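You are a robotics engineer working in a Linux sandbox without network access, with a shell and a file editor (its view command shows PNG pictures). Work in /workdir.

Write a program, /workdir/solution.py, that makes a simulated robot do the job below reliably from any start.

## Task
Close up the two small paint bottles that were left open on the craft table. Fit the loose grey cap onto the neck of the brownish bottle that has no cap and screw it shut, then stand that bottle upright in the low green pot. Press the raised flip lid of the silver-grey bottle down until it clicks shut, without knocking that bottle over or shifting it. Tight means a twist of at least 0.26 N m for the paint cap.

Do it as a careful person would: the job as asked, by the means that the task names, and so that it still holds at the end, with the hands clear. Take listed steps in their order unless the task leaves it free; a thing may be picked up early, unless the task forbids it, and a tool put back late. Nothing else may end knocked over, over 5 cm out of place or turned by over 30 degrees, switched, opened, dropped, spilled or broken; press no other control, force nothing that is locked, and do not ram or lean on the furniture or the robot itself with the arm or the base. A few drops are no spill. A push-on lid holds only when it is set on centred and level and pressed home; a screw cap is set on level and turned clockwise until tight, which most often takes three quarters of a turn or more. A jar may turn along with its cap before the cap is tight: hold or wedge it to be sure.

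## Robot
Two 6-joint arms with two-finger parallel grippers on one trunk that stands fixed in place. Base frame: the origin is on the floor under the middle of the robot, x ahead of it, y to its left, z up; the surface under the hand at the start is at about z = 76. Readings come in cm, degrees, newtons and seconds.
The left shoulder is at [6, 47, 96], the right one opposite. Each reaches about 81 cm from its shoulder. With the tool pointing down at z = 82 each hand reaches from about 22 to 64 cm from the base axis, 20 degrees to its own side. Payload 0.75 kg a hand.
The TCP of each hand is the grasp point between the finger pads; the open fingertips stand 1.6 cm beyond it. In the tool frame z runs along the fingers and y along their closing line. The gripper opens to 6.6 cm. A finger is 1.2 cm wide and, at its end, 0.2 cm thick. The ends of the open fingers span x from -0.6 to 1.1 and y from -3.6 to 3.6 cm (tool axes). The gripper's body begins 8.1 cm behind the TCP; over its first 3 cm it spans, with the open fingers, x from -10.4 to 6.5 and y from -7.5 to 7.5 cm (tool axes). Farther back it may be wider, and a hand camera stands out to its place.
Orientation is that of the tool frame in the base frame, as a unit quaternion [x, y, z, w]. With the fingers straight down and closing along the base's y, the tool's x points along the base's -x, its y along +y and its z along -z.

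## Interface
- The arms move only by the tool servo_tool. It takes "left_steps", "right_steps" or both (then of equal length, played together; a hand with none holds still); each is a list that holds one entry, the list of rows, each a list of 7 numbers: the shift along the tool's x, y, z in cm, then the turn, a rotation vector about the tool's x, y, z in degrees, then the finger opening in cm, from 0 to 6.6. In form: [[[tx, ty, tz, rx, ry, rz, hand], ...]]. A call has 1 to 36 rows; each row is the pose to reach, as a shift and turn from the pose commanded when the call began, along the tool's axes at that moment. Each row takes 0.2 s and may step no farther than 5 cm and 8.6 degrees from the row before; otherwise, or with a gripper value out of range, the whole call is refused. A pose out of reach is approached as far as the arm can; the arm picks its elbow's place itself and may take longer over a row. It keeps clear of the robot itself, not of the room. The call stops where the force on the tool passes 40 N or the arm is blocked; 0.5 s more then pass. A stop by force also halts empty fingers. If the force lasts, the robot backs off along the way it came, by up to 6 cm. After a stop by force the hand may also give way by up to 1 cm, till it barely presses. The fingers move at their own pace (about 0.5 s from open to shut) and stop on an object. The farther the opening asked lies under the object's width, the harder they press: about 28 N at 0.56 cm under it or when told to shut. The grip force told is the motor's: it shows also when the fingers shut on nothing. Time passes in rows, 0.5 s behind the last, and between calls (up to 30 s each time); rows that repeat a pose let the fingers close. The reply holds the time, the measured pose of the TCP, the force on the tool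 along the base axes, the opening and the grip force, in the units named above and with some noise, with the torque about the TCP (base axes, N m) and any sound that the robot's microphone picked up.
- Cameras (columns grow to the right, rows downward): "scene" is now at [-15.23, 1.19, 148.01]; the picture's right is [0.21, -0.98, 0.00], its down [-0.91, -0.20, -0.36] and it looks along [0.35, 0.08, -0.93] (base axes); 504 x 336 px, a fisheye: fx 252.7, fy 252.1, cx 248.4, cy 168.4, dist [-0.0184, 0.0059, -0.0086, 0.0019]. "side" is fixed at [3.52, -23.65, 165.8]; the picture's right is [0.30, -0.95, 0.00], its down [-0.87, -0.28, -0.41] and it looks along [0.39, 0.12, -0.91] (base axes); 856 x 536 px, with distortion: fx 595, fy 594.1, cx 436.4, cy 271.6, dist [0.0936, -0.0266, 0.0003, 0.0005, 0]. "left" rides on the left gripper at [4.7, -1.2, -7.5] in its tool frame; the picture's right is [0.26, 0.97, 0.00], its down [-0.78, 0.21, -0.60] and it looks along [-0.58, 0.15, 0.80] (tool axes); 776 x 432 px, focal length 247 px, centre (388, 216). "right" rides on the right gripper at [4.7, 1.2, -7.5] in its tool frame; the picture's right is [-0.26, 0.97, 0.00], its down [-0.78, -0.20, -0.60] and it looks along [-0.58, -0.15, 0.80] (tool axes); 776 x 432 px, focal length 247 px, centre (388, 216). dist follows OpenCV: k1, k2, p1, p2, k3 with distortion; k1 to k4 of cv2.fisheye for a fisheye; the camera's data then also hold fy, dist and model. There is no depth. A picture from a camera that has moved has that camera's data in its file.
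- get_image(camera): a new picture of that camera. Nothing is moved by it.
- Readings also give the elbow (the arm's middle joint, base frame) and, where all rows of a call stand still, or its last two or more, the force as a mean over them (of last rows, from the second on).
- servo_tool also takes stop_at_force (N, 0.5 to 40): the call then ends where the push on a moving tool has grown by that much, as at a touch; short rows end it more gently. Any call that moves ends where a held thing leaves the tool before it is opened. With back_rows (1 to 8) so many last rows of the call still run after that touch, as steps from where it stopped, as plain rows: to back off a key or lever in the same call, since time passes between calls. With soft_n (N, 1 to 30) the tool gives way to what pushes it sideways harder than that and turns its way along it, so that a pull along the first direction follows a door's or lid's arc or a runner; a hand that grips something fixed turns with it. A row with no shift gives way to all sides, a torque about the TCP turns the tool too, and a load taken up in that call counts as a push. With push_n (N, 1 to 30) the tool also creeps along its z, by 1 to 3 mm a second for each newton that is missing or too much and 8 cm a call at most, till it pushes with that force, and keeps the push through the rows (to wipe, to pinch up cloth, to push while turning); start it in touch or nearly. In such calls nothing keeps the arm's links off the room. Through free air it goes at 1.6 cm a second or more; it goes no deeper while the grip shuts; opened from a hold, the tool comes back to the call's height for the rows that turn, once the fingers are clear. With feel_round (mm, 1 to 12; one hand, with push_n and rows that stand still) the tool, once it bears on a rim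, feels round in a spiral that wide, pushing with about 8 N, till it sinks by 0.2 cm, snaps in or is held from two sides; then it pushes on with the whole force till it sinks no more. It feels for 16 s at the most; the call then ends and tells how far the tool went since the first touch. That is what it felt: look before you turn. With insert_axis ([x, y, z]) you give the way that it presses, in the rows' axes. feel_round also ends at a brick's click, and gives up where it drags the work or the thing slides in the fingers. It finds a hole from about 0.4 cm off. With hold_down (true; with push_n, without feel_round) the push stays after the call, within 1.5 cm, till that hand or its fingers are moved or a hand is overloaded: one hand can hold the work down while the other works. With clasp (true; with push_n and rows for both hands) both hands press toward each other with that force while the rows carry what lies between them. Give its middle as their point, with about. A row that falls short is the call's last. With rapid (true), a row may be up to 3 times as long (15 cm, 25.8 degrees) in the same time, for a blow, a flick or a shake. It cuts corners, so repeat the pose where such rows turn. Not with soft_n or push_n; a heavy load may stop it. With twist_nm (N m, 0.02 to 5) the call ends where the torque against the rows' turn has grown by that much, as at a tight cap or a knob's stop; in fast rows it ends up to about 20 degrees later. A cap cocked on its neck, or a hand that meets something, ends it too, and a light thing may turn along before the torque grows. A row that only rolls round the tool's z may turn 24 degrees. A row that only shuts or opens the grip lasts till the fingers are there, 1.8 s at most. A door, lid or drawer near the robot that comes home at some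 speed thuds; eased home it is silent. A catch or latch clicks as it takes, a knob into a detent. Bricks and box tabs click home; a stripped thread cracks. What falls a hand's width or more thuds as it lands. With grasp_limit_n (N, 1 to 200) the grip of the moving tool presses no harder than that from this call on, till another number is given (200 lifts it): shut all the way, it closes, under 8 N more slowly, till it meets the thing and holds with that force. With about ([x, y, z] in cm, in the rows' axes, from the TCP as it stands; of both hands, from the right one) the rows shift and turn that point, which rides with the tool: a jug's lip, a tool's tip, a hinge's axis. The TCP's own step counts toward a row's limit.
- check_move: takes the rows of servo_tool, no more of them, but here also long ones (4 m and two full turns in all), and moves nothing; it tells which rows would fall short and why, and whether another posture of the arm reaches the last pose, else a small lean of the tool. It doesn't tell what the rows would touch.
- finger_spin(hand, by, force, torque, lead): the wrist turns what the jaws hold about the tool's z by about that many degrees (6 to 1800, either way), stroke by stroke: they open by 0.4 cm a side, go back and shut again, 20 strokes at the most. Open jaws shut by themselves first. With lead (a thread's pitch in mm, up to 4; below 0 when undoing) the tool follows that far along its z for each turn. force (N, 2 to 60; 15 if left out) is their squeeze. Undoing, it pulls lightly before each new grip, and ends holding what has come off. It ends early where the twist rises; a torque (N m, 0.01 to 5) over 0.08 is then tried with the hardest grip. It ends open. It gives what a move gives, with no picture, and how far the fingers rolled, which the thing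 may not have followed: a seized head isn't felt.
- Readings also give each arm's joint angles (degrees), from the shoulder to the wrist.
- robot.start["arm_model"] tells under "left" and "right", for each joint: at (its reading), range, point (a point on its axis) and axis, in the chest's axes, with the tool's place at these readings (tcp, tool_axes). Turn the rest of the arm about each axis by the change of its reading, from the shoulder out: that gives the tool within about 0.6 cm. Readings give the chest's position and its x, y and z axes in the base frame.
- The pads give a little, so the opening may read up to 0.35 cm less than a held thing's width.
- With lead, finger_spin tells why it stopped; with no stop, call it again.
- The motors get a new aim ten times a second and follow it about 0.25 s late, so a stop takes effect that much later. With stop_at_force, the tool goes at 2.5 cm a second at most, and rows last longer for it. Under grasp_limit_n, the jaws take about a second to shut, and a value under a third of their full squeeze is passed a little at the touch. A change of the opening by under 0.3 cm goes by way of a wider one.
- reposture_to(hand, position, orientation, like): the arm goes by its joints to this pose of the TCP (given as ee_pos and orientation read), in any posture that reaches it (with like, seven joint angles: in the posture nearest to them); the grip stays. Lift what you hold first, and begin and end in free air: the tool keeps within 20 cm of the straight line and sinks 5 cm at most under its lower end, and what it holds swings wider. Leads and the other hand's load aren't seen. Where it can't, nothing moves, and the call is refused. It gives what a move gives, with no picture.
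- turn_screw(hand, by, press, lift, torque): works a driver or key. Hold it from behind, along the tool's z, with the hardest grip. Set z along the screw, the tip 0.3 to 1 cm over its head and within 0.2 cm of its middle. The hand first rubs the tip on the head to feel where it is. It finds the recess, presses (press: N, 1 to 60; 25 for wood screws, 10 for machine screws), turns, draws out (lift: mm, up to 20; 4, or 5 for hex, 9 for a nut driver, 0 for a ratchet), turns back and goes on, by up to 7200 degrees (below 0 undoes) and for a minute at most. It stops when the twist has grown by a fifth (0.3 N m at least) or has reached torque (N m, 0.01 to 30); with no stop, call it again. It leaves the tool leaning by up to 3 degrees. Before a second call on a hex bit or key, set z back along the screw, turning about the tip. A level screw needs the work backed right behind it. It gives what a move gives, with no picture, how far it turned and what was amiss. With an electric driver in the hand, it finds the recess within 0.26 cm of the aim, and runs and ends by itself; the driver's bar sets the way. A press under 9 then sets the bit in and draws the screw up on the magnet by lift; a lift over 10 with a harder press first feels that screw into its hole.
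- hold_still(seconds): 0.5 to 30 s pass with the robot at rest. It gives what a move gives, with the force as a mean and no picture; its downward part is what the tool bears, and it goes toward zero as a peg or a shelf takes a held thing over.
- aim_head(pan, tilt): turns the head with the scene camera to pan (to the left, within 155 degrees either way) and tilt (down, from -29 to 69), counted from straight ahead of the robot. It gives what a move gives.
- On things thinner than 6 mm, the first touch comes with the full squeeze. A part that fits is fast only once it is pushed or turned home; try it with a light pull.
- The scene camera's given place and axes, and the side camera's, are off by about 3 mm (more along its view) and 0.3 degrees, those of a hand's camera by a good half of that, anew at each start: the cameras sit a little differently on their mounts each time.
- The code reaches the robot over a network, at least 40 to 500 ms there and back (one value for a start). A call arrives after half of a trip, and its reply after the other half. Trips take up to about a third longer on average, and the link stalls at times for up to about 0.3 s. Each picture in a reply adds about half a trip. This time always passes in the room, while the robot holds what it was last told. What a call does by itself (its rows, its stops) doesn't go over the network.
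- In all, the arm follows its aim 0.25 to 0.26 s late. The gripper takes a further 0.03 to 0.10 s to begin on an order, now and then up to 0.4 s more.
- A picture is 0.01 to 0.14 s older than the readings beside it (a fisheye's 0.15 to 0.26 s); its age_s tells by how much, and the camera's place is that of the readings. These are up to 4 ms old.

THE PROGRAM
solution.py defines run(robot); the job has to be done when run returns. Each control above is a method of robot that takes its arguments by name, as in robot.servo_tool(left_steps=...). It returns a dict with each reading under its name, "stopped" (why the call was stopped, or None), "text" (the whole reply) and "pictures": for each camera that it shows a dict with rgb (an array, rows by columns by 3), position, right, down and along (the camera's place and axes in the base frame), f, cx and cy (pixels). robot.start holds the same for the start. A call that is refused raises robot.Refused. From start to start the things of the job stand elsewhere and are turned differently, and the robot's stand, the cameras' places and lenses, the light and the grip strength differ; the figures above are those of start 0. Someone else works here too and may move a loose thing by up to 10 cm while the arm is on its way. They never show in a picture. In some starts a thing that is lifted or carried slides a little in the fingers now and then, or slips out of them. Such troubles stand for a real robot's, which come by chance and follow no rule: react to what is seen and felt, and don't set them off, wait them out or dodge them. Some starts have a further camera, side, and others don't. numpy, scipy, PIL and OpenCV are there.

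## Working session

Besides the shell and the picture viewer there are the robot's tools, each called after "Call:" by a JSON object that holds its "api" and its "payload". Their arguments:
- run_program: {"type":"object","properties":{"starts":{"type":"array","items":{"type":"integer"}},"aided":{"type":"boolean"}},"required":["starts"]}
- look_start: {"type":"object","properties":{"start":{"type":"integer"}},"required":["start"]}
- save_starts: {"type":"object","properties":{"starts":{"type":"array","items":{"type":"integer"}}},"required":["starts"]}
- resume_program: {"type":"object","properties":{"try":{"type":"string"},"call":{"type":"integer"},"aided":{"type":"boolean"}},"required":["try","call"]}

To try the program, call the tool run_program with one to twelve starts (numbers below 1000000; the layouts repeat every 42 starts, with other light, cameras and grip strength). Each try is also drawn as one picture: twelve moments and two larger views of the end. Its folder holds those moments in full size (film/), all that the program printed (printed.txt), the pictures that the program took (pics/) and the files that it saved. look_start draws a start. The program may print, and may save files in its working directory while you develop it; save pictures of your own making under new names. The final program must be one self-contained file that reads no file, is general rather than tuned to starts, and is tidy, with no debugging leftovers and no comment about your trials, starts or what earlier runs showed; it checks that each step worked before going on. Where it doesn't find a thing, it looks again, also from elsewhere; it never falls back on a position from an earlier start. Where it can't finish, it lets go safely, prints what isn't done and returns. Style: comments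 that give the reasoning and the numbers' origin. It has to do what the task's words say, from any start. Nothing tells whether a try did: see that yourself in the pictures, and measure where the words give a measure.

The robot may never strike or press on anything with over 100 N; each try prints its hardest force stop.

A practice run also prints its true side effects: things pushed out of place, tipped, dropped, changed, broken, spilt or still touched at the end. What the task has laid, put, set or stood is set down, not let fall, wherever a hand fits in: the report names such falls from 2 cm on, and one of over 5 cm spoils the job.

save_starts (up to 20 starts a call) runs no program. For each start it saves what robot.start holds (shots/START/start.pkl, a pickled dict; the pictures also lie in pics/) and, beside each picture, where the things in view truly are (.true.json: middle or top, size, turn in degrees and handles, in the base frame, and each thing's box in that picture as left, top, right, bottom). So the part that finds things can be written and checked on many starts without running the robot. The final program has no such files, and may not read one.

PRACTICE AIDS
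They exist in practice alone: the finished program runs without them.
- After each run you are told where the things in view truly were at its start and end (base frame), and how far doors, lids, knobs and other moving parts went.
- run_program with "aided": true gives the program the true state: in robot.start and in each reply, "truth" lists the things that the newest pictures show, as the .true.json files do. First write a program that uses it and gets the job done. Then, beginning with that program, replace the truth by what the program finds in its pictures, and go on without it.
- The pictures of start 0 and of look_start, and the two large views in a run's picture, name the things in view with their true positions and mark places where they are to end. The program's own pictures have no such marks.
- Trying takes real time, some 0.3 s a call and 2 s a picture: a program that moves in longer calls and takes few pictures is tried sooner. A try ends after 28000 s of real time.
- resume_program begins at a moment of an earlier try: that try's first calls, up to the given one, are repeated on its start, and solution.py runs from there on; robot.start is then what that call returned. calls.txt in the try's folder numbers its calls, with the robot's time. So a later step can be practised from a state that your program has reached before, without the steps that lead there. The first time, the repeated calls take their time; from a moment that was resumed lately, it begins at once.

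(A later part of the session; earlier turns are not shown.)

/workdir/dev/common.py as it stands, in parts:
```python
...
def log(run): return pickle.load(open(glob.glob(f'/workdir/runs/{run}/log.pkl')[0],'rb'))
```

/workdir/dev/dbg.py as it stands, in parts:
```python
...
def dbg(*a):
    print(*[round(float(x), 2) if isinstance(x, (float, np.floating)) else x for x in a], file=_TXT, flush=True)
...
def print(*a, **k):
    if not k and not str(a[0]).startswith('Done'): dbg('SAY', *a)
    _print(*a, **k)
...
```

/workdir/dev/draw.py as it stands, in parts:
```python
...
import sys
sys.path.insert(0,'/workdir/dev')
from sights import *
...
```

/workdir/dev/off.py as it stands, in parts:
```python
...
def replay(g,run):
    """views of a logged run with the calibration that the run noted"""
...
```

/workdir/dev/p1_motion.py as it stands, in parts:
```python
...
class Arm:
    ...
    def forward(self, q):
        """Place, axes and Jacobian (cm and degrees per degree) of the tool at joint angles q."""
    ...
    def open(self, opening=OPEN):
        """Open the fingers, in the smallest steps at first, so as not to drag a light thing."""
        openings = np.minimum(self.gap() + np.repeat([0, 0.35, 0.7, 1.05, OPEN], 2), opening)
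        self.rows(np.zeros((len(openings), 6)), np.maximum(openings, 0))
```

Call:
{"api": "run_program", "payload": {"starts": [37,38,39], "aided": true}}

```text
start 37: the program ran to its end; ended at 1440 s after 646 calls; force stops 0; side effects: none; picture: runs/027_start37/film.png
truly, at the start (base frame, cm): stone taupe paint bottle middle [48.8, -7.7, 80.7], turned -14.0 degrees; water pot top [40.8, -30.8, 76.4], turned -33.0 degrees; silver bottle flip lid middle [53.2, 3.6, 87.2], turned to 70.0 degrees (shut 0.0, open 150.0); paint cap middle [52.0, 4.0, 84.9], turned 180.0 degrees; silver paint bottle middle [52.0, 4.0, 80.7], turned 180.0 degrees; water pot middle [40.8, -30.8, 79.2], turned -33.0 degrees; stone taupe bottle flip lid middle [52.0, -22.0, 78.0], turned to -0.0 degrees (shut 0.0, open 150.0); paint cap middle [52.0, -22.0, 76.8], turned 180.0 degrees; flat paintbrush middle [62.8, -14.7, 77.2], turned 0.0 degrees; right table drawer middle [47.9, -29.0, 65.3], slid to 0.0 (shut 0.0, open 33.0)
truly, at the end (base frame, cm): stone taupe paint bottle middle [35.6, -18.1, 77.7], turned 38.0 degrees; water pot top [40.8, -30.8, 76.4], turned -33.0 degrees; silver bottle flip lid middle [51.9, 3.9, 86.0], turned to -0.0 degrees (shut 0.0, open 150.0); water pot middle [40.8, -30.8, 79.2], turned -33.0 degrees; stone taupe bottle flip lid middle [38.8, -22.4, 77.7], turned to 0.0 degrees (shut 0.0, open 150.0); paint cap middle [38.1, -21.4, 77.7], turned -142.0 degrees; red paint dish middle [50.0, -58.0, 77.3], turned 180.0 degrees; paint cap middle [51.9, 3.9, 84.9], turned 180.0 degrees; silver paint bottle middle [51.9, 3.9, 80.7], turned 180.0 degrees; fine paintbrush middle [38.0, -68.3, 76.4], turned -89.0 degrees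; right table drawer middle [47.9, -29.0, 65.3], slid to 0.0 (shut 0.0, open 33.0); wide paintbrush middle [42.0, -68.3, 76.4], turned -89.0 degrees; blue paint dish middle [50.0, -66.5, 77.3], turned 180.0 degrees; left table drawer middle [48.0, 43.0, 65.3], slid to 0.0 (shut 0.0, open 33.0); blank canvas middle [68.0, -51.0, 76.8], turned -92.0 degrees; flat paintbrush middle [62.8, -14.7, 77.2], turned 0.0 degrees
truly, parts that move: silver bottle flip lid turns from 0 (shut) to 150 (open) degrees: 70 at the start, -0 to 70 on the way, -0 at the end; stone taupe bottle flip lid turns from 0 (shut) to 150 (open) degrees: -0 at the start, -0 to 0.4 on the way, 0 at the end; right table drawer slides from 0 (shut) to 330 (open) mm: 0 at the start, 0 to 0 on the way, 0 at the end; left table drawer slides from 0 (shut) to 330 (open) mm: 0 at the start, 0 to 0 on the way, 0 at the end; raw sienna bottle flip lid turns from 0 (shut) to 150 (open) degrees: 0 at the start, 0 to 0 on the way, 0 at the end
Trouble: test: dropped
Trouble: what has fallen does not get upright
Trouble: stopped in row 10 (right hand): the held thing left the tool; the commanded pose is now the measured one
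Trouble: stopped in row 9 (right hand): the held thing left the tool; the commanded pose is now the measured one
Trouble: stopped in row 9 (right hand): the held thing left the tool; the commanded pose is now the measured one
Done: screwing the cap on the brown bottle
NOT done: standing that bottle in the green pot
Done: shutting the silver bottle's flip lid

start 38: the program ran to its end; ended at 1455 s after 637 calls; force stops 0; side effects: paint taupe/cap on the floor; picture: runs/027_start38/film.png
truly, at the start (base frame, cm): stone taupe paint bottle middle [46.2, -6.4, 80.7], turned 165.0 degrees; water pot top [41.1, -37.8, 76.4], turned 43.0 degrees; silver bottle flip lid middle [48.2, 3.6, 87.2], turned to 70.0 degrees (shut 0.0, open 150.0); paint cap middle [47.0, 4.0, 84.9], turned 180.0 degrees; silver paint bottle middle [47.0, 4.0, 80.7], turned -180.0 degrees; stone taupe bottle flip lid middle [47.0, -22.0, 78.0], turned to -0.0 degrees (shut 0.0, open 150.0); water pot middle [41.1, -37.8, 79.2], turned 43.0 degrees; paint cap middle [47.0, -22.0, 76.8], turned 180.0 degrees; flat paintbrush middle [57.9, -14.7, 77.2], turned 0.0 degrees; clay heart middle [64.4, -6.6, 77.4], turned 180.0 degrees; clay flower middle [69.9, -16.9, 78.9], turned -180.0 degrees; tea biscuit middle [68.1, 22.3, 79.0], turned 177.0 degrees; grape middle [70.4, 18.3, 79.9], turned -180.0 degrees; tea biscuit middle [67.4, 23.8, 79.2], turned 177.0 degrees; grape middle [71.7, 16.7, 80.7], turned -180.0 degrees; red paint dish middle [45.0, -58.0, 77.3], turned 180.0 degrees
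truly, at the end (base frame, cm): stone taupe paint bottle middle [35.2, -9.1, 80.7], turned 162.0 degrees; water pot top [41.1, -37.8, 76.4], turned 43.0 degrees; silver bottle flip lid middle [46.9, 4.0, 86.0], turned to -0.0 degrees (shut 0.0, open 150.0); water pot middle [41.1, -37.8, 79.2], turned 43.0 degrees; paint cap middle [47.0, 4.0, 84.9], turned 180.0 degrees; red paint dish middle [45.0, -58.0, 77.3], turned 180.0 degrees; silver paint bottle middle [47.0, 4.0, 80.7], turned 180.0 degrees; fine paintbrush middle [33.0, -68.3, 76.4], turned -89.0 degrees; blue paint dish middle [45.0, -66.5, 77.3], turned 180.0 degrees; wide paintbrush middle [37.0, -68.3, 76.4], turned -89.0 degrees; blank canvas middle [63.0, -51.0, 76.8], turned -92.0 degrees; flat paintbrush middle [57.9, -14.7, 77.2], turned 0.0 degrees; tea biscuit middle [68.1, 22.3, 79.0], turned 177.0 degrees; yellow paint dish middle [45.0, -75.0, 77.3], turned 180.0 degrees; grape middle [69.1, 19.1, 78.5], turned -180.0 degrees
truly, parts that move: silver bottle flip lid turns from 0 (shut) to 150 (open) degrees: 70 at the start, -0 to 70 on the way, -0 at the end; stone taupe bottle flip lid turns from 0 (shut) to 150 (open) degrees: -0 at the start, -0 to 1.8 on the way, -0 at the end; ivory bottle flip lid turns from 0 (shut) to 150 (open) degrees: -0 at the start, -0 to -0 on the way, -0 at the end; golden yellow bottle flip lid turns from 0 (shut) to 150 (open) degrees: 0 at the start, 0 to 0 on the way, 0 at the end; raw sienna bottle flip lid turns from 0 (shut) to 150 (open) degrees: 0 at the start, 0 to 0 on the way, 0 at the end; snow white bottle flip lid turns from 0 (shut) to 150 (open) degrees: -0 at the start, -0 to -0 on the way, -0 at the end; dryer switch turns from -10 (shut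) to 10 (open) degrees: -10 at the start, -10 to -10 on the way, -10 at the end
Trouble: test: dropped
Trouble: the cap does not sink onto the neck
Trouble: the cap does not show where it should be
Trouble: the cap does not show where it should be
Trouble: the cap does not show where it should be
NOT done: screwing the cap on the brown bottle
NOT done: standing that bottle in the green pot
Done: shutting the silver bottle's flip lid

start 39: the program ran to its end; ended at 1491 s after 630 calls; force stops 0; side effects: none; picture: runs/027_start39/film.png
truly, at the start (base frame, cm): stone taupe paint bottle middle [47.4, -8.1, 80.7], turned -71.0 degrees; water pot top [40.2, -38.6, 76.4], turned -42.0 degrees; silver bottle flip lid middle [48.2, 3.6, 87.2], turned to 70.0 degrees (shut 0.0, open 150.0); paint cap middle [47.0, 4.0, 84.9], turned 180.0 degrees; silver paint bottle middle [47.0, 4.0, 80.7], turned 180.0 degrees; stone taupe bottle flip lid middle [47.0, -22.0, 78.0], turned to -0.0 degrees (shut 0.0, open 150.0); paint cap middle [47.0, -22.0, 76.8], turned 180.0 degrees; water pot middle [40.2, -38.6, 79.2], turned -42.0 degrees; flat paintbrush middle [57.8, -14.7, 77.2], turned 0.0 degrees; clay heart middle [64.4, -6.6, 77.4], turned 180.0 degrees; clay flower middle [69.9, -16.9, 78.9], turned 180.0 degrees; tea biscuit middle [67.5, 23.8, 79.2], turned 177.0 degrees; tea biscuit middle [68.2, 22.2, 79.0], turned 177.0 degrees; grape middle [70.4, 18.3, 79.9], turned 180.0 degrees; grape middle [71.7, 16.6, 80.7], turned 180.0 degrees; grape middle [72.5, 19.2, 82.2], turned 180.0 degrees
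truly, at the end (base frame, cm): stone taupe paint bottle middle [35.2, -9.5, 80.7], turned -73.0 degrees; water pot top [40.2, -38.6, 76.4], turned -42.0 degrees; silver bottle flip lid middle [46.9, 3.9, 86.0], turned to -0.0 degrees (shut 0.0, open 150.0); water pot middle [40.2, -38.6, 79.2], turned -42.0 degrees; paint cap middle [47.0, 3.9, 84.9], turned 180.0 degrees; red paint dish middle [45.0, -58.0, 77.3], turned 180.0 degrees; paint cap middle [48.9, -18.4, 77.4], turned 59.0 degrees; silver paint bottle middle [47.0, 3.9, 80.7], turned 180.0 degrees; stone taupe bottle flip lid middle [50.0, -18.4, 77.4], turned to 0.0 degrees (shut 0.0, open 150.0); fine paintbrush middle [33.0, -68.3, 76.4], turned -89.0 degrees; blue paint dish middle [45.0, -66.5, 77.3], turned 180.0 degrees; wide paintbrush middle [37.0, -68.3, 76.4], turned -89.0 degrees; blank canvas middle [63.0, -51.0, 76.8], turned -92.0 degrees; flat paintbrush middle [57.8, -14.7, 77.2], turned 0.0 degrees; tea biscuit middle [67.5, 23.8, 79.2], turned 177.0 degrees; tea biscuit middle [68.2, 22.2, 79.0], turned 177.0 degrees
truly, parts that move: silver bottle flip lid turns from 0 (shut) to 150 (open) degrees: 70 at the start, -0 to 70 on the way, -0 at the end; stone taupe bottle flip lid turns from 0 (shut) to 150 (open) degrees: -0 at the start, -0 to -0 on the way, 0 at the end; raw sienna bottle flip lid turns from 0 (shut) to 150 (open) degrees: 0 at the start, 0 to 0 on the way, 0 at the end; snow white bottle flip lid turns from 0 (shut) to 150 (open) degrees: -0 at the start, -0 to -0 on the way, -0 at the end; ivory bottle flip lid turns from 0 (shut) to 150 (open) degrees: -0 at the start, -0 to -0 on the way, -0 at the end
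Trouble: test: dropped
Trouble: the cap does not show where it should be
Trouble: the cap does not show where it should be
Trouble: the cap does not show where it should be
Trouble: the cap does not show where it should be
NOT done: screwing the cap on the brown bottle
NOT done: standing that bottle in the green pot
Done: shutting the silver bottle's flip lid
```

```bash
cd /workdir && cat > dev/brief.sh <<'E'
# brief.sh RUN FROM_REGEX NLINES : log without the surveys' moves
awk "/$2/,0" /workdir/runs/$1/dbg.txt | grep -v -E "FIT .* 20 .*score (0.[012]|0.3[0-4]?$|-)" | awk '/>> find_things/{s=1} /^FIT/{s=0} !(s&&!/=\[/)' | grep -v -E "^>> (park|let_go)|^SAY|^  #[0-9]+ l |pic (left|right) *$" | sed 's/q6.*Tz [-0-9.]* //; s/  */ /g' | cut -c1-170 | head -$3
E
sh dev/brief.sh 027_start37 "test: dropped" 110
```

```text
!! carry test: dropped
!! stand_in_pot test: dropped
 #233 r p [40.87, -30.77, 94.97] g 6.57 0.0 
 #234 r p [31.36, -38.27, 98.26] g 6.57 0.1 
FIT green pot 20 [ 40.87 -30.38 76.18] d [0.07 0.02 0.18] score 0.74
FIT silver bottle 20 [51.63 4.47 76.29] d [0.03 0.07 0.29] score 0.61
FIT capped bottle 20 [51.57 4.48 75.75] d [-0.03 0.08 -0.25] score 0.45
FIT capped bottle 20 [ 35.43 -14.39 77.89] d [0.43 0.3 0.19] lean [ 24.91 -51.6 ] score 0.59
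>> stand_in_pot
>> turn_up capped bottle
>> pick capped bottle 
 #279 r p [37.7, -19.69, 92.44] g 6.57 0.2 
FIT capped bottle 1 [ 35.4 -14.34 78.02] d [-0.03 0.05 0.13] lean [ 25.08 -51.51] score 0.71
 #281 r p [37.68, -19.66, 83.24] g 6.57 0.0 
FIT capped bottle 1 [ 35.41 -14.32 78.1 ] d [0.01 0.03 0.08] lean [ 25.1 -51.5] score 0.76
 #283 r p [37.83, -19.68, 78.91] g 6.57 0.1 
 #284 r p [37.82, -19.69, 78.91] g 3.35 32.9 brown=[[37.6,-18.9,77.7],25.0,90] cap=[[39.3,-22.7,77.7],25.0,90]
 #285 r p [37.9, -19.47, 95.63] g 3.31 33.3 brown=[[37.7,-18.8,94.4],25.0,90] cap=[[39.5,-22.6,94.4],-156.0,90]
 #286 r p [36.02, -18.69, 95.93] g 3.31 32.9 brown=[[35.8,-18.0,94.7],38.0,90] cap=[[38.3,-21.4,94.7],-139.0,90]
FIT capped bottle 1 [ 32.82 -14. 95.1 ] d [ 0.08 0.09 -0.04] lean [ 35.25 -45.16] score 0.77
>> put_down 
 #288 r p [36.03, -18.55, 80.51] g 3.31 33.5 brown=[[35.7,-17.9,79.2],37.0,90] cap=[[38.2,-21.2,79.2],-143.0,90]
FIT capped bottle 1 [ 32.76 -13.76 79.57] d [ 0.02 -0.04 -0.09] lean [ 35.2 -45.21] score 0.76
 #290 r p [36.1, -18.76, 79.37] g 3.31 32.8 brown=[[35.7,-18.0,78.1],37.0,90] cap=[[38.3,-21.4,78.1],-142.0,90]
 #291 r p [36.1, -18.71, 78.95] g 3.31 33.2 brown=[[35.7,-18.0,77.7],37.0,90] cap=[[38.2,-21.3,77.7],-143.0,90]
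 #292 r p [36.13, -18.69, 78.96] g 6.57 0.1 cap=[[38.3,-21.3,77.7],-143.0,90]
 #293 r p [36.13, -18.59, 92.36] g 6.57 0.0 
FIT capped bottle 1 [ 32.8 -13.94 77.98] d [ 0.01 -0.03 0.06] lean [ 35.31 -45.12] score 0.7
 #295 r p [31.5, -37.96, 98.25] g 6.57 0.0 
>> turn_up capped bottle
>> pick capped bottle 
 #296 r p [36.1, -18.96, 92.48] g 6.57 0.1 
FIT capped bottle 1 [ 32.8 -13.93 77.9 ] d [ 0. 0.01 -0.08] lean [ 35.35 -45.08] score 0.71
 #298 r p [36.03, -18.54, 82.98] g 6.57 0.0 
FIT capped bottle 1 [ 32.82 -13.89 77.98] d [0.01 0.04 0.08] lean [ 35.25 -45.17] score 0.71
 #300 r p [36.16, -18.64, 78.88] g 6.57 0.0 
 #301 r p [36.18, -18.64, 78.89] g 3.31 32.2 brown=[[35.8,-17.9,77.7],37.0,90]
 #302 r p [36.06, -18.43, 95.67] g 3.31 32.9 brown=[[35.8,-17.8,94.5],37.0,90] cap=[[38.3,-21.1,94.5],-144.0,90]
 #303 r p [36.01, -18.49, 95.95] g 3.31 32.6 brown=[[35.8,-17.9,94.8],37.0,90] cap=[[38.3,-21.2,94.8],-144.0,90]
 #304 pic right brown=[[35.8,-17.8,94.8],37.0,90]
FIT capped bottle 1 [ 32.84 -13.82 95.16] d [0.06 0.07 0.12] lean [ 34.99 -45.37] score 0.73
>> put_down 
 #305 r p [36.23, -18.61, 80.23] g 3.31 33.0 brown=[[35.9,-17.9,79.1],37.0,90] cap=[[38.4,-21.3,79.0],-141.0,90]
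FIT capped bottle 1 [ 33. -13.76 79.4 ] d [ 0.02 0.02 -0.07] lean [ 34.7 -45.59] score 0.74
 #307 r p [36.11, -18.67, 79.26] g 3.31 32.8 brown=[[35.8,-18.0,78.1],37.0,90] cap=[[38.3,-21.3,78.1],-144.0,90]
 #308 r p [36.0, -18.79, 78.86] g 3.31 32.5 brown=[[35.6,-18.1,77.7],37.0,90] cap=[[38.1,-21.4,77.7],-143.0,90]
 #309 r p [36.05, -18.77, 78.86] g 6.57 0.1 brown=[[35.6,-18.0,77.7],37.0,90]
 #310 r p [35.93, -18.8, 92.55] g 6.57 0.2 
FIT capped bottle 1 [ 32.66 -13.98 77.86] d [-0.16 -0.1 -0.02] lean [ 35.34 -45.08] score 0.73
 #312 r p [31.67, -37.89, 98.05] g 6.57 0.1 
>> turn_up capped bottle
>> pick capped bottle 
 #313 r p [35.86, -18.91, 92.46] g 6.57 0.0 
FIT capped bottle 1 [ 32.65 -14. 77.9 ] d [-0.01 -0.01 0.04] lean [ 35.33 -45.09] score 0.7
 #315 r p [36.05, -18.58, 82.99] g 6.57 0.0 
FIT capped bottle 1 [ 32.63 -13.93 78. ] d [-0.02 0.07 0.09] lean [ 35.26 -45.16] score 0.72
 #317 r p [36.01, -18.74, 79.06] g 6.57 0.0 
 #318 r p [36.01, -18.73, 79.06] g 3.31 32.9 cap=[[38.2,-21.3,77.7],-144.0,90]
 #319 r p [35.74, -18.6, 95.82] g 3.29 32.9 brown=[[35.5,-17.9,94.0],36.0,89] cap=[[38.0,-21.2,94.1],-153.0,89]
 #320 r p [36.1, -18.54, 95.9] g 3.29 32.9 brown=[[35.8,-17.8,94.1],36.0,89] cap=[[38.3,-21.2,94.2],-150.0,89]
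FIT capped bottle 1 [ 32.86 -13.81 94.51] d [ 0.03 0.06 -0.34] lean [ 35.36 -45.08] score 0.76
>> put_down 
 #322 r p [36.16, -18.82, 80.76] g 3.29 33.0 brown=[[35.8,-18.1,79.0],35.0,89] cap=[[38.3,-21.4,79.1],-152.0,89]
FIT capped bottle 1 [ 32.9 -13.98 79.23] d [ 0.02 -0.04 -0.12] lean [ 35. -45.35] score 0.74
 #324 r p [36.12, -18.77, 79.93] g 3.29 32.8 brown=[[35.8,-18.0,78.2],35.0,89] cap=[[38.3,-21.4,78.2],-151.0,89]
 #325 r p [36.16, -18.71, 79.42] g 3.29 33.2 brown=[[35.8,-18.0,77.7],37.0,90] cap=[[38.3,-21.3,77.7],-143.0,90]
 #326 r p [36.17, -18.73, 79.43] g 6.55 0.1 brown=[[35.7,-17.9,77.7],37.0,90]
 #327 r p [36.09, -18.61, 92.62] g 6.55 0.0 
FIT capped bottle 1 [ 32.8 -13.92 77.83] d [-0.02 -0.04 -0.07] lean [ 35.66 -44.83] score 0.71
 #329 r p [31.52, -38.03, 98.12] g 6.55 0.1 
!! stand_in_pot what has fallen does not get upright
 #330 r p [31.62, -38.12, 97.71] g 6.55 0.1 
FIT green pot 20 [ 40.88 -30.41 76.23] d [ 0.08 -0.01 0.23] score 0.74
FIT silver bottle 20 [51.61 4.51 76.29] d [0.01 0.11 0.29] score 0.62
FIT capped bottle 20 [51.54 4.5 75.7 ] d [-0.06 0.1 -0.3 ] score 0.46
FIT capped bottle 20 [ 32.78 -13.95 77.9 ] d [0.26 0.19 0.2 ] lean [ 35.72 -44.8 ] score 0.6
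>> stand_in_pot
>> turn_up capped bottle
>> pick capped bottle 
 #375 r p [35.93, -18.86, 92.32] g 6.55 0.0 
FIT capped bottle 1 [ 32.76 -13.93 77.93] d [-0.02 0.02 0.03] lean [ 35.71 -44.8 ] score 0.68
 #377 r p [36.23, -18.4, 82.83] g 6.55 0.0 
FIT capped bottle 1 [ 32.79 -13.91 77.97] d [0.03 0.03 0.04] lean [ 35.58 -44.91] score 0.71
 #379 r p [36.03, -18.73, 79.12] g 6.55 0.1 
 #380 r p [36.14, -18.51, 78.89] g 6.55 0.1 
 #381 r p [36.16, -18.51, 78.9] g 3.31 32.6 brown=[[35.8,-17.9,77.7],38.0,90] cap=[[38.4,-21.2,77.7],-143.0,90]
 #382 r p [36.35, -18.5, 89.8] g 0.0 25.8 d): the held thing left the tool; the commanded pose is now the measured brown=[[35.6,-18.2,77.7],37.0,90] cap=[[38.2,-21.6,77.7
!! turn_up stopped in row 10 (right hand): the held thing left the tool; the commanded pose is now the measured one
!! stand_in_pot stopped in row 10 (right hand): the held thing left the tool; the commanded pose is now the measured one
 #383 r p [36.28, -18.54, 89.57] g 6.61 0.1 
 #384 r p [36.18, -18.6, 92.1] g 6.61 0.1 
 #385 r p [31.77, -38.07, 98.04] g 6.61 0.0 
FIT green pot 20 [ 40.87 -30.42 76.25] d [ 0.07 -0.02 0.25] score 0.72
FIT silver bottle 20 [51.61 4.51 76.28] d [0.01 0.11 0.28] score 0.64
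FIT capped bottle 20 [51.59 4.49 75.77] d [-0.01 0.09 -0.23] score 0.46
FIT capped bottle 20 [ 32.7 -14.21 77.98] d [0.18 0.33 0.28] lean [ 35.33 -45.11] score 0.63
>> stand_in_pot
>> turn_up capped bottle
>> pick capped bottle 
 #430 r p [36.04, -18.98, 92.47] g 6.61 0.0 
FIT capped bottle 1 [ 32.73 -14.17 77.98] d [0.03 0.04 0. ] lean [ 35.17 -45.23] score 0.72
 #432 r p [36.02, -18.9, 83.01] g 6.61 0.1 
FIT capped bottle 1 [ 32.73 -14.11 78.06] d [-0.01 0.06 0.08] lean [ 35.2 -45.2] score 0.73
 #434 r p [36.15, -18.82, 79.24] g 6.61 0.1 
 #435 r p [35.95, -18.87, 78.82] g 6.61 0.0 
 #436 r p [36.11, -18.89, 78.9] g 6.61 0.1 
 #437 r p [36.11, -18.87, 78.9] g 3.33 32.7 brown=[[35.7,-18.1,77.7],37.0,90] cap=[[38.3,-21.5,77.7],-142.0,90]
 #438 r p [35.87, -18.87, 95.8] g 3.33 32.9 brown=[[35.6,-18.2,94.6],37.0,90] cap=[[38.2,-21.5,94.6],-143.0,90]
 #439 r p [36.18, -18.46, 96.05] g 3.33 32.8 brown=[[35.9,-17.8,94.9],37.0,90] cap=[[38.4,-21.1,94.9],-142.0,90]
FIT capped bottle 1 [ 32.94 -13.79 95.28] d [0.07 0.05 0.06] lean [ 35.26 -45.15] score 0.75
```

```bash
cd /workdir && sh dev/brief.sh 027_start38 "test: dropped" 300 | grep -E "cap|!!" | head -50; echo; sh dev/brief.sh 027_start39 "test: dropped" 300 | grep -E "cap|!!" | head -24
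```

```text
!! set_cap_on test: dropped
!! cap_bottle test: dropped
FIT capped bottle 20 [46.35 4.09 75.31] d [ 0.35 0.09 -0.69] score 0.45
FIT capped bottle 20 [35.04 -8.93 75.98] d [-0.16 -0.13 -0.02] score 0.39
FIT cap 20 [ 43.13 -17.76 76.03] d [-0.07 -0.16 0.03] score 0.65
>> cap_bottle
>> pick cap 
FIT cap 1 [ 43.13 -17.77 76.06] d [-0. -0.01 0.04] score 0.63
FIT cap 1 [ 43.13 -17.79 76.06] d [-0.01 -0.02 -0. ] score 0.75
 #152 r p [43.63, -17.55, 77.94] g 2.74 32.0 cap=[[43.7,-17.9,76.8],157.0,1]
>> set_cap_on 
 #153 r p [43.5, -17.67, 79.32] g 2.74 31.1 cap=[[43.6,-18.0,78.2],157.0,1]
 #154 r p [43.67, -17.38, 79.7] g 2.74 31.6 cap=[[43.8,-17.7,78.6],157.0,1]
 #155 r p [43.49, -17.83, 89.53] g 2.74 31.2 cap=[[43.6,-18.1,88.4],157.0,1]
 #156 r p [38.34, -10.18, 89.74] g 2.71 31.7 cap=[[38.5,-10.6,88.6],96.0,1]
FIT cap 1 [ 37.99 -10.57 87.73] d [ 0.12 -0.04 -0.1 ] lean [ 0.09 -0.15] score 0.76
 #158 r p [35.24, -8.55, 88.23] g 2.69 30.5 cap=[[35.5,-9.0,87.2],100.0,2]
 #159 r p [35.32, -8.56, 88.3] g 2.69 30.0 cap=[[35.6,-9.0,87.2],100.0,2]
 #160 r p [35.14, -8.44, 88.63] g 2.69 30.8 cap=[[35.4,-8.9,87.6],100.0,2]
 #161 r p [35.06, -8.5, 88.55] g 2.69 30.3 cap=[[35.4,-9.0,87.5],100.0,2]
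 #162 r p [35.02, -8.73, 88.06] g 2.69 30.1 cap=[[35.3,-9.2,87.0],100.0,2]
 #163 r p [35.24, -8.51, 88.03] g 2.69 29.6 cap=[[35.5,-9.0,86.9],100.0,3]
 #164 r p [35.2, -8.63, 87.54] g 2.69 30.0 cap=[[35.5,-9.1,86.5],100.0,2]
 #165 r p [35.2, -8.8, 87.59] g 2.69 30.2 cap=[[35.5,-9.3,86.5],100.0,2]
 #166 r p [35.36, -8.6, 87.84] g 2.69 30.2 cap=[[35.6,-9.1,86.8],100.0,2]
 #168 r p [35.0, -8.42, 87.71] g 2.67 30.4 cap=[[35.3,-8.9,86.6],101.0,3]
 #169 r p [37.82, -9.72, 89.11] g 2.67 29.8 cap=[[38.1,-10.2,88.1],100.0,2]
FIT cap 1 [ 37.51 -10.19 87.17] d [ 0.06 -0.07 0.06] lean [2.52 1.09] score 0.78
 #171 r p [35.33, -8.66, 87.98] g 2.69 30.1 brown=[[35.5,-9.0,80.7],164.0,0] cap=[[35.6,-9.1,86.9],100.0,2]
 #172 r p [35.2, -8.51, 88.39] g 2.67 29.8 cap=[[35.5,-9.0,87.3],100.0,2]
 #173 r p [35.2, -8.44, 88.05] g 2.67 30.1 cap=[[35.5,-8.9,87.0],100.0,3]
 #174 r p [35.27, -8.49, 87.91] g 2.67 29.1 cap=[[35.6,-8.9,86.8],100.0,3]
 #175 r p [35.22, -8.55, 87.24] g 2.67 29.4 cap=[[35.5,-9.0,86.2],100.0,2]
 #176 r p [35.14, -8.51, 87.41] g 2.67 29.4 cap=[[35.5,-9.0,86.4],100.0,2]
 #177 r p [35.3, -8.5, 87.46] g 2.67 29.8 cap=[[35.6,-8.9,86.4],101.0,3]
 #178 r p [35.49, -8.2, 87.34] g 2.67 30.0 {'push_n': 8, 'feel_round': 3} {'the right tool went since the first touch': [-0.11, -0.08, 0.02]} cap=[[35.8,-8.6,86.3],101.0,
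 #179 r p [35.03, -8.15, 88.07] g 2.67 29.7 cap=[[35.3,-8.6,87.0],101.0,3]
 #180 r p [37.85, -9.84, 88.8] g 2.67 29.8 cap=[[38.1,-10.3,87.7],101.0,2]
FIT cap 1 [ 37.58 -10.26 86.87] d [0.04 0.05 0.01] lean [ 1.17 -1.69] score 0.82
 #182 r p [35.33, -8.59, 87.84] g 2.67 29.7 cap=[[35.6,-9.1,86.8],101.0,2]
 #183 r p [35.03, -8.45, 88.43] g 2.67 29.8 brown=[[35.5,-9.1,80.7],164.0,0] cap=[[35.3,-8.9,87.4],100.0,3]
 #184 r p [35.02, -8.5, 87.87] g 2.67 30.0 cap=[[35.3,-9.0,86.8],100.0,3]
 #185 r p [34.98, -8.64, 87.84] g 2.67 29.8 cap=[[35.3,-9.1,86.8],101.0,3]
 #186 r p [35.11, -8.61, 87.82] g 2.67 29.8 cap=[[35.4,-9.1,86.8],101.0,3]
 #187 r p [35.16, -8.65, 87.49] g 2.67 29.6 cap=[[35.4,-9.1,86.4],100.0,2]
 #188 r p [35.1, -8.55, 87.5] g 2.67 29.8 cap=[[35.4,-9.0,86.4],101.0,3]
 #190 r p [34.63, -8.06, 87.72] g 2.67 29.3 brown=[[35.5,-9.1,80.7],164.0,0] cap=[[34.9,-8.6,86.7],101.0,1]
!! set_cap_on the cap does not sink onto the neck
!! cap_bottle the cap does not sink onto the neck
 #191 r p [34.6, -8.44, 89.0] g 2.65 29.3 caplid=[2] cap=[[34.9,-8.8,88.0],164.0,4]

!! set_cap_on test: dropped
!! cap_bottle test: dropped
FIT capped bottle 20 [46.85 4.2 75.76] d [ 0.05 0.2 -0.24] score 0.45
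FIT capped bottle 20 [35.27 -9.12 76.26] d [0.07 0.08 0.26] score 0.4
FIT capped bottle 20 [46.85 4.22 75.71] d [ 0.05 -0.18 -0.29] score 0.44
FIT capped bottle 20 [35.24 -9.13 76.2 ] d [0.04 0.07 0.2 ] score 0.35
>> cap_bottle
>> pick cap 
FIT cap 1 [ 47.5 -21.41 76.14] d [ 0.39 0.41 -0.01] score 0.12
!! pick the cap does not show where it should be
!! cap_bottle the cap does not show where it should be
FIT capped bottle 20 [46.84 4.2 75.69] d [ 0.04 0.2 -0.31] score 0.45
FIT capped bottle 20 [35.32 -9.19 76.17] d [0.12 0.01 0.17] score 0.37
FIT capped bottle 20 [46.87 4.18 75.68] d [ 0.07 0.18 -0.32] score 0.47
FIT capped bottle 20 [35.32 -9.17 76.22] d [0.12 0.03 0.22] score 0.4
>> cap_bottle
>> pick cap 
FIT cap 1 [ 47.51 -21.5 76.2 ] d [0.4 0.32 0.05] score 0.12
!! pick the cap does not show where it should be
!! cap_bottle the cap does not show where it should be
FIT capped bottle 20 [46.83 4.25 75.67] d [ 0.03 -0.15 -0.33] score 0.44
FIT capped bottle 20 [46.85 4.2 75.68] d [ 0.05 0.2 -0.32] score 0.44
FIT capped bottle 20 [35.27 -9.25 76.17] d [ 0.07 -0.05 0.17] score 0.38
>> cap_bottle
```

```bash
cd /workdir && sed -n '/#156 /,/#158 /p;/#164 /,/#168 /p;/#177 /,/#179 /p;/#188 /,/#200 /p' runs/027_start38/dbg.txt | cut -c1-330 | sed 's/  */ /g'; python - <<'E'
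import sys
sys.path.insert(0,'/workdir/dev')
from common import *
L=[l for l in log('027_start38')[1:] if l[0]!='note']
for n in (167,178,189): print(n,L[n-1][2]['stopped'],'|',L[n-1][2]['t']-L[n-2][2]['t'], L[n-1][2]['text'][:260].replace('\n',' '))
E
python dev/draw.py 027_start38 157 170 181
```

```text
 #156 r p [38.34, -10.18, 89.74] q6 70.3 F [-5.9, -5.2, -3.4] Tz 0.06 g 2.71 31.7 cap=[[38.5,-10.6,88.6],96.0,1]
 #157 pic right 
FIT cap 1 [ 37.99 -10.57 87.73] d [ 0.12 -0.04 -0.1 ] lean [ 0.09 -0.15] score 0.76
FIT bottle's neck 1 [34.84 -9.03 76. ] d [-0.24 0.34 -0.23] score 0.74
 #158 r p [35.24, -8.55, 88.23] q6 74.2 F [4.1, 6.1, -1.0] Tz 0.01 g 2.69 30.5 cap=[[35.5,-9.0,87.2],100.0,2]
 #164 r p [35.2, -8.63, 87.54] q6 74.3 F [8.1, 9.7, 3.0] Tz -0.01 g 2.69 30.0 cap=[[35.5,-9.1,86.5],100.0,2]
 #165 r p [35.2, -8.8, 87.59] q6 74.2 F [3.7, 6.1, -1.6] Tz -0.06 g 2.69 30.2 cap=[[35.5,-9.3,86.5],100.0,2]
 #166 r p [35.36, -8.6, 87.84] q6 74.3 F [1.0, 0.2, -2.7] Tz 0.01 g 2.69 30.2 cap=[[35.6,-9.1,86.8],100.0,2]
 #167 r p [35.51, -8.35, 87.33] q6 73.8 F [-8.1, -14.2, 12.3] Tz -0.03 g 2.69 29.7 {'push_n': 8, 'feel_round': 3} {'the right tool went since the first touch': [-0.09, -0.03, -0.05]} brown=[[35.6,-9.0,80.7],164.0,0] cap=[[35.8,-8.8,86.3],101.0,4]
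 #168 r p [35.0, -8.42, 87.71] q6 74.4 F [-7.6, -8.2, -2.2] Tz -0.06 g 2.67 30.4 cap=[[35.3,-8.9,86.6],101.0,3]
 #177 r p [35.3, -8.5, 87.46] q6 74.2 F [3.4, 2.4, -2.0] Tz -0.01 g 2.67 29.8 cap=[[35.6,-8.9,86.4],101.0,3]
 #178 r p [35.49, -8.2, 87.34] q6 74.2 F [-4.7, -8.4, 11.1] Tz 0.06 g 2.67 30.0 {'push_n': 8, 'feel_round': 3} {'the right tool went since the first touch': [-0.11, -0.08, 0.02]} cap=[[35.8,-8.6,86.3],101.0,5]
 #179 r p [35.03, -8.15, 88.07] q6 74.8 F [-3.3, -4.9, -1.9] Tz 0.04 g 2.67 29.7 cap=[[35.3,-8.6,87.0],101.0,3]
 #188 r p [35.1, -8.55, 87.5] q6 74.3 F [-1.6, -3.8, -2.2] Tz 0.06 g 2.67 29.8 cap=[[35.4,-9.0,86.4],101.0,3]
 #189 r p [35.28, -8.21, 87.34] q6 74.4 F [-4.8, -11.1, 8.9] Tz 0.05 g 2.67 29.8 {'push_n': 8, 'feel_round': 3} {'the right tool went since the first touch': [-0.2, -0.07, 0.01]} brown=[[35.5,-9.0,80.7],164.0,1] cap=[[35.6,-8.6,86.3],101.0,5]
 #190 r p [34.63, -8.06, 87.72] q6 76.1 F [-0.6, -0.9, -1.2] Tz -0.01 g 2.67 29.3 brown=[[35.5,-9.1,80.7],164.0,0] cap=[[34.9,-8.6,86.7],101.0,1]
!! set_cap_on the cap does not sink onto the neck
!! cap_bottle the cap does not sink onto the neck
SAY Trouble: the cap does not sink onto the neck
>> let_go
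 #191 r p [34.6, -8.44, 89.0] q6 14.2 F [4.8, 7.5, 0.2] Tz -0.07 g 2.65 29.3 caplid=[2] cap=[[34.9,-8.8,88.0],164.0,4]
 #192 r p [43.41, -17.58, 89.38] q6 -1.7 F [-4.8, -2.4, -2.8] Tz -0.06 g 2.62 28.2 caplid=[1] cap=[[43.6,-17.8,88.5],167.0,4]
>> put_down 
 #193 r p [43.59, -17.67, 78.79] q6 -1.6 F [-7.1, -4.9, -1.4] Tz 0.01 g 2.62 28.0 cap=[[43.7,-17.9,78.0],167.0,3]
 #194 r p [43.57, -17.74, 78.49] q6 -1.5 F [-0.1, -0.4, 1.1] Tz 0.01 g 2.6 27.9 cap=[[43.7,-18.0,77.7],167.0,4]
 #195 r p [43.55, -17.66, 77.68] q6 -1.1 F [11.5, 7.1, 3.8] Tz -0.06 g 2.6 28.2 cap=[[43.7,-17.9,76.9],167.0,3]
 #196 r p [43.49, -17.65, 77.59] q6 -1.0 F [9.5, 6.7, 0.9] Tz -0.08 g 6.6 0.1 brown=[[35.5,-9.1,80.8],164.0,0] caplid=[0] cap=[[42.6,-16.3,77.0],170.0,3]
 #197 r p [43.33, -17.63, 92.73] q6 -0.9 F [-2.2, -1.3, -2.8] Tz 0.0 g 6.6 0.0 cap=[[42.5,-16.3,92.1],170.0,3]
>> park right
 #198 r p [32.55, -37.65, 98.69] q6 8.2 F [4.3, 2.1, 1.5] Tz -0.03 g 6.6 0.1 cap=[[32.6,-36.0,97.9],141.0,6]
>> park left
 #199 l p [35.82, -9.25, 82.64] q6 1.2 F [0.0, -0.2, 0.4] Tz -0.13 g 6.6 0.1 brown=[[35.5,-9.1,80.7],164.0,0]
 #200 l p [33.66, -4.83, 83.39] q6 1.1 F [1.9, -2.4, -2.5] Tz -0.1 g 6.6 0.0 
167 None | 18.19999999999999 t: 348.3 left_ee_pos: [35.89, -9.17, 82.49] left_orientation: [0.374, 0.673, -0.335, 0.543] left_ft_force: [0.1, -0.2, -0.1] left_mean force: [-0.05, 0.65, 0.1] left_wrist_torque: [-0.49, -0.29, -0.08] left_finger_gap: 3.04 left_gripper_force: 31.7 left_joint 
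178 None | 18.0 t: 380.2 left_ee_pos: [35.83, -9.22, 82.5] left_orientation: [0.376, 0.672, -0.335, 0.543] left_ft_force: [-0.3, 1.1, 0.2] left_mean force: [0.29, 0.44, -0.02] left_wrist_torque: [-0.06, -0.19, -0.11] left_finger_gap: 3.04 left_gripper_force: 31.6 left_joint a
189 None | 18.099999999999966 t: 412.4 left_ee_pos: [35.81, -9.23, 82.51] left_orientation: [0.377, 0.671, -0.333, 0.544] left_ft_force: [-1.0, 0.9, 0.3] left_mean force: [0.24, 0.47, 0.07] left_wrist_torque: [-0.01, -0.19, -0.06] left_finger_gap: 3.04 left_gripper_force: 31.6 left_joint a
```

View /tmp/m.png

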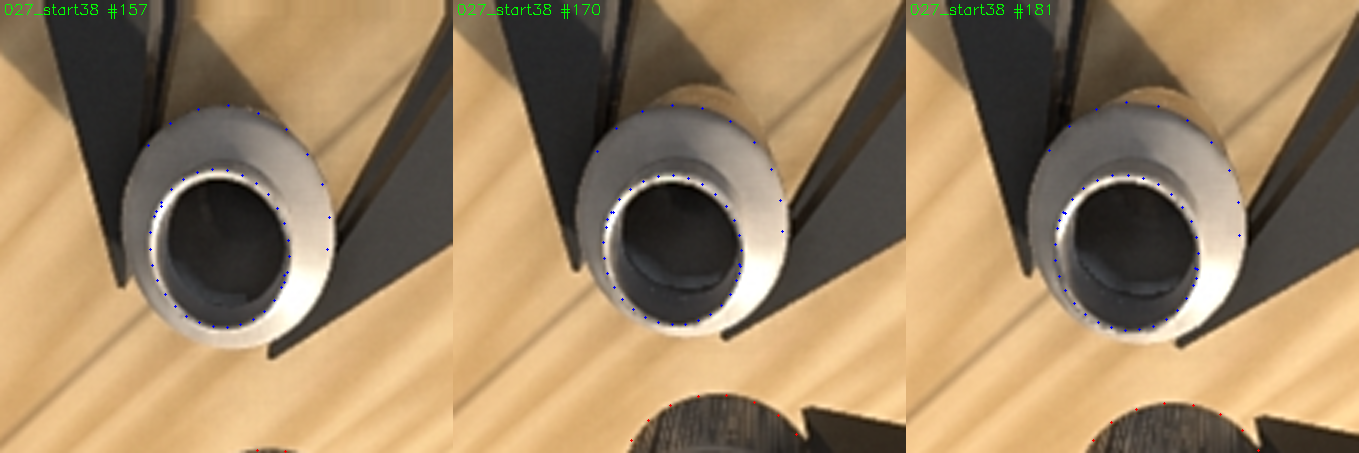

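```bash
cd /workdir && cat > dev/seton.py <<'E'
import sys,re,os,ast,numpy as np
np.set_printoptions(precision=2,suppress=True,linewidth=200)
for run in sys.argv[1:]:
    if not os.path.exists(run+'/dbg.txt'): continue
    T={int(m[1]):float(m[2]) for l in open(run+'/calls.txt') for m in [re.match(r'\s*(\d+)\D.*?([\d.]+) s',l)] if m}
    S={};p=None;k=0
    for l in open(run+'/dbg.txt'):
        old=dict(S);po=p
        for a,v in re.findall(r'(\w+)=(\[\[.*?\].*?\])',l): S[a]=ast.literal_eval(v)
        m=re.match(r'  #(\d+) r p (\[.*?\])',l)
        if 'neck' in l: k=0
        if m: p=np.array(eval(m[2]));k+=1
        if 'feel_round' in l:
            u=p[:2]-[6,-47];u/=np.linalg.norm(u);R=np.array([[u[0],-u[1],0],[u[1],u[0],0],[0,0,1]]);n=int(m[1])
            f=lambda s:(np.array(s['cap'][0])-s['brown'][0]-[0,0,5.5])@R
            print(os.path.basename(run)[:3],run.split('start')[1],'moves',k-1,'before',f(old),'tilt',old['cap'][2],'hand',(p-po)@R,'t %.0f'%(T.get(n,0)-T.get(n-1,0)))
E
head -3 runs/027_start38/calls.txt | cut -c1-200; python dev/seton.py runs/02[2-7]*
```

```text
1 2.8 s servo_tool
2 6.1 s servo_tool
3 6.2 s get_image
022 16 moves 7 before [0.  0.  0.5] tilt 0 hand [ 0.16  0.   -1.53] t 10
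022 17 moves 6 before [-0.12  0.16  0.2 ] tilt 0 hand [-0.21 -0.09 -1.31] t 10
022 18 moves 6 before [0.02 0.14 0.2 ] tilt 0 hand [-0.1  -0.17 -1.32] t 9
022 19 moves 7 before [0.  0.  0.1] tilt 0 hand [ 0.7   0.11 -1.33] t 11
022 20 moves 3 before [-0.06  0.08  0.4 ] tilt 0 hand [-0.35 -0.04 -1.43] t 10
022 21 moves 6 before [-0.06  0.08  0.2 ] tilt 0 hand [-0.35 -0.1  -1.27] t 9
023 22 moves 8 before [-0.14  0.02  0.1 ] tilt 0 hand [ 0.33  0.04 -1.22] t 11
023 23 moves 5 before [0.  0.  0.4] tilt 0 hand [ 0.05  0.11 -1.42] t 13
024 22 moves 7 before [0.08 0.06 0.6 ] tilt 0 hand [ 0.17 -0.12 -1.61] t 11
024 24 moves 4 before [-0.12  0.16  0.2 ] tilt 1 hand [ 0.34 -0.11 -1.45] t 12
024 25 moves 4 before [-0.06  0.08  0.2 ] tilt 0 hand [ 0.21 -0.08 -1.19] t 10
024 26 moves 4 before [-0.12  0.16  0.5 ] tilt 0 hand [-0.21 -0.17 -1.6 ] t 10
025 27 moves 6 before [-0.06  0.08  0.4 ] tilt 0 hand [-0.18 -0.16 -1.39] t 13
025 28 moves 4 before [-0.06  0.08  0.5 ] tilt 0 hand [-0.23 -0.06 -1.44] t 10
025 29 moves 4 before [0.08 0.06 0.3 ] tilt 0 hand [-0.34 -0.07 -1.33] t 9
025 30 moves 2 before [0.16 0.12 0.3 ] tilt 0 hand [ 0.24 -0.09 -1.63] t 11
025 31 moves 5 before [0.  0.  0.5] tilt 0 hand [-0.37 -0.16 -1.46] t 9
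025 32 moves 4 before [-0.06  0.08  0.5 ] tilt 0 hand [-0.45 -0.05 -1.47] t 10
026 27 moves 4 before [-0.06  0.08  0.5 ] tilt 0 hand [ 0.26  0.01 -0.41] t 18
026 27 moves 7 before [0.  0.  0.3] tilt 0 hand [ 0.28  0.04 -0.32] t 18
026 27 moves 4 before [-0.2  0.1  0.4] tilt 0 hand [-0.17 -0.07 -1.36] t 9
026 29 moves 6 before [-0.14  0.02  0.4 ] tilt 1 hand [ 0.83  0.03 -1.45] t 10
026 29 moves 7 before [0.1 0.2 0.6] tilt 1 hand [ 0.06 -0.24 -1.81] t 11
026 33 moves 5 before [-0.06  0.08  0.4 ] tilt 0 hand [ 0.03  0.02 -1.47] t 9
026 34 moves 4 before [-0.06  0.08  0.4 ] tilt 0 hand [-0.35 -0.05 -1.42] t 9
026 35 moves 4 before [0.02 0.14 0.3 ] tilt 4 hand [ 0.51 -0.08 -0.19] t 18
026 35 moves 4 before [0.02 0.14 0.6 ] tilt 1 hand [ 0.22 -0.07 -1.6 ] t 10
026 36 moves 4 before [-0.12  0.16  0.4 ] tilt 1 hand [ 0.37  0.   -0.58] t 18
026 36 moves 5 before [-0.06  0.08  0.2 ] tilt 0 hand [ 0.02  0.01 -1.38] t 11
027 37 moves 4 before [0.  0.  0.3] tilt 0 hand [-0.01  0.03 -1.34] t 10
027 38 moves 9 before [ 0.06 -0.08  0.5 ] tilt 2 hand [ 0.29  0.03 -0.51] t 18
027 38 moves 7 before [ 0.14 -0.02  0.2 ] tilt 3 hand [ 0.35  0.03 -0.12] t 18
027 38 moves 7 before [0.02 0.14 0.2 ] tilt 3 hand [ 0.38  0.06 -0.16] t 18
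```

```bash
cd /workdir && cat dev/x6.py dev/sysid.py dev/miss.py; python - <<'E'
import sys
sys.path.insert(0,'/workdir/dev')
from sights import *
np.set_printoptions(precision=2,suppress=True,linewidth=200)
arms,V=replay(g,'026_start27');n=0;tag=''
for name,kw,r in log('026_start27')[1:]:
    if name!='note': n+=1
    elif kw=='tag': tag=r
    elif kw=='miss' and tag=='set_cap_on' and n<100: print(n,'want',r[1],'miss',r[2],'qmiss',r[4]);q=r[3]
print(q,arms['right'].forward(q)[2])
E
```

```text
def run(robot):
    job = Job(robot); R = job.right; link = job.link
    job.park(job.left)
    R.move(np.array([35, -4, 92.]), tool_axes(-20))
    R.rows([[0, 0, .5 * k, 0, 0, 0] for k in range(1, 8)], stop_at_force=.5)
    qc = R.joints(); out = []
    def rec(j, d):
        out.append((j, d, link.readings['t'], qc.copy(), R.joints(), R.read('ft_force'), R.read('wrist_torque')))
    def hold(j, d):
        rec(j, d)
        for s in [.5] * 6 + [1] * 3 + [2] * 2:
            link.call('hold_still', seconds=s); rec(j, d)
    hold(-1, 0)
    for j in (1, 2, 4, 0, 3):
        for d in ((3, -3, -.3, .3, 1, -1) if j in (1, 2) else (2, -2, .3)):
            p, a, _ = R.forward(qc); qc[j] += d; p2, a2, _ = R.forward(qc)
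            R.rows([np.r_[a.T @ (p2 - p), rotvec(a.T @ a2)]]); hold(j, d)
    note('id', out)
import sys,time; sys.path.insert(0,'/workdir/dev')
from off import *
g=lib('p1_motion.py'); globals().update({k:v for k,v in g.items() if k[0]!='_'})
def trace(run,side):
    Lg=log(run);link=Link(FakeRobot(Lg[0][2]));arm=Arm(link,side)
    P,Ax,_=arm.forward(arm.joints());n=0;out=[]
    for name,kw,r in Lg[1:]:
        if name=='note': continue
        n+=1
        if 't' not in r: continue
        link.readings=r;q=arm.joints();p,a,Jm=arm.forward(q);own=side+'_steps' in kw
        if own:
            row=np.array(kw[side+'_steps'][0][-1]);P,Ax=P+Ax@row[:3],Ax@turn(row[3:6])
            if r['stopped']: P,Ax=p,a
        qc=arm.inverse(P,Ax,q)
        if qc is None: continue
        tau=-(np.degrees(Jm[:3]).T@arm.read('ft_force')/100+Jm[3:].T@arm.read('wrist_torque'))
        out.append((n,r['t'],q,qc-q,tau,own,bool(r['stopped'])))
    return out
if __name__=='__main__':
    T=trace(sys.argv[1],sys.argv[2]);a,b=int(sys.argv[3]),int(sys.argv[4])
    for n,t,q,e,tau,own,st in T:
        if a<=n<=b: print(n,t,'*' if own else ' ',' | '.join(f'{q[j]:6.2f} {e[j]:5.2f} {tau[j]:5.2f}' for j in range(5)),'STOP' if st else '')
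import sys; sys.path.insert(0,'/workdir/dev')
from off import *
for run in sys.argv[1:]:
    on=False;print('\n==',run,end='')
    for l in log(run):
        if l[0]!='note': continue
        if l[1]=='tag':
            on=l[2] not in('park','find')
            if on: print('\n'+l[2],end=': ')
        if l[1]=='miss' and on:
            d,m=np.linalg.norm(l[2][1]),np.linalg.norm(l[2][2])
            if 'last' not in dir() or abs(d-last)>.01: print(f' |{d:.1f}>',end='')
            print(f' {m*10:.1f}',end='');last=m
81 want [-0.04  0.08  1.78] miss [-0.07  0.19  0.19] qmiss [ 0.13 -0.36  0.22  0.37 -0.19  0.11]
82 want [ 0.07 -0.21  9.41] miss [-0.16 -0.29 -0.19] qmiss [-0.17 -0.11  0.57 -0.17 -0.11 -0.24]
83 want [-8.64 17.23  0.22] miss [0.43 0.16 0.35] qmiss [ 0.02  0.36 -1.33 -0.71  0.67  0.24]
85 want [-3.16  0.72 -1.32] miss [-0.13 -0.03 -0.24] qmiss [ 0.18  0.13  0.27 -0.2  -0.18  0.15]
86 want [0.13 0.03 0.24] miss [-0.05  0.11 -0.04] qmiss [ 0.17  0.12 -0.11 -0.1  -0.05  0.06]
87 want [ 0.05 -0.11 -0.66] miss [-0.02 -0.07  0.33] qmiss [-0.04 -0.42  0.03 -0.    0.33 -0.05]
88 want [ 0.02  0.07 -0.33] miss [0.03 0.05 0.09] qmiss [-0.03 -0.11 -0.01  0.1  -0.1   0.06]
90 want [-0.   -0.    1.86] miss [-0.06 -0.7  -1.47] qmiss [-0.31  1.31  0.75 -0.39  0.06 -0.04]
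91 want [ 2.68 -0.72  1.54] miss [ 0.05  0.03 -0.02] qmiss [-0.07  0.19 -0.28  0.12  0.2  -0.23]
93 want [-2.78  1.18 -0.85] miss [ 0.18 -0.12 -0.38] qmiss [-0.22  0.65 -0.34 -0.09  0.23 -0.25]
94 want [-0.18  0.12  0.38] miss [-0.02 -0.01  0.05] qmiss [ 0.12 -0.16  0.17 -0.28 -0.15  0.05]
95 want [ 0.02  0.01 -0.75] miss [-0.02  0.11  0.28] qmiss [ 0.1  -0.32 -0.03  0.02 -0.04  0.25]
96 want [ 0.02 -0.11 -0.28] miss [-0.1   0.06  0.24] qmiss [ 0.07 -0.25 -0.07  0.2   0.25  0.15]
97 want [ 0.1  -0.06 -0.24] miss [ 0.07 -0.07 -0.16] qmiss [-0.04  0.15  0.07 -0.2  -0.12  0.05]
98 want [-0.07  0.08  0.16] miss [ 0.   -0.01 -0.15] qmiss [-0.09  0.14  0.05  0.22 -0.13 -0.15]
99 want [-0.    0.01  0.15] miss [ 0.08 -0.01 -0.02] qmiss [-0.09  0.06 -0.05  0.02 -0.07 -0.15]
[52.57 29.72 82.46  0.05 67.83 75.  ] [[-0.66 -0.09 -0.33 -0.26 -0.21 -0.  ]
 [ 0.51 -0.11 -0.43  0.2  -0.28 -0.  ]
 [ 0.   -0.83 -0.48  0.    0.   -0.  ]
 [ 0.   -0.79 -0.79  0.56 -0.79 -0.  ]
 [ 0.    0.61  0.61  0.74  0.61  0.  ]
 [ 1.    0.   -0.   -0.38  0.   -1.  ]]
```

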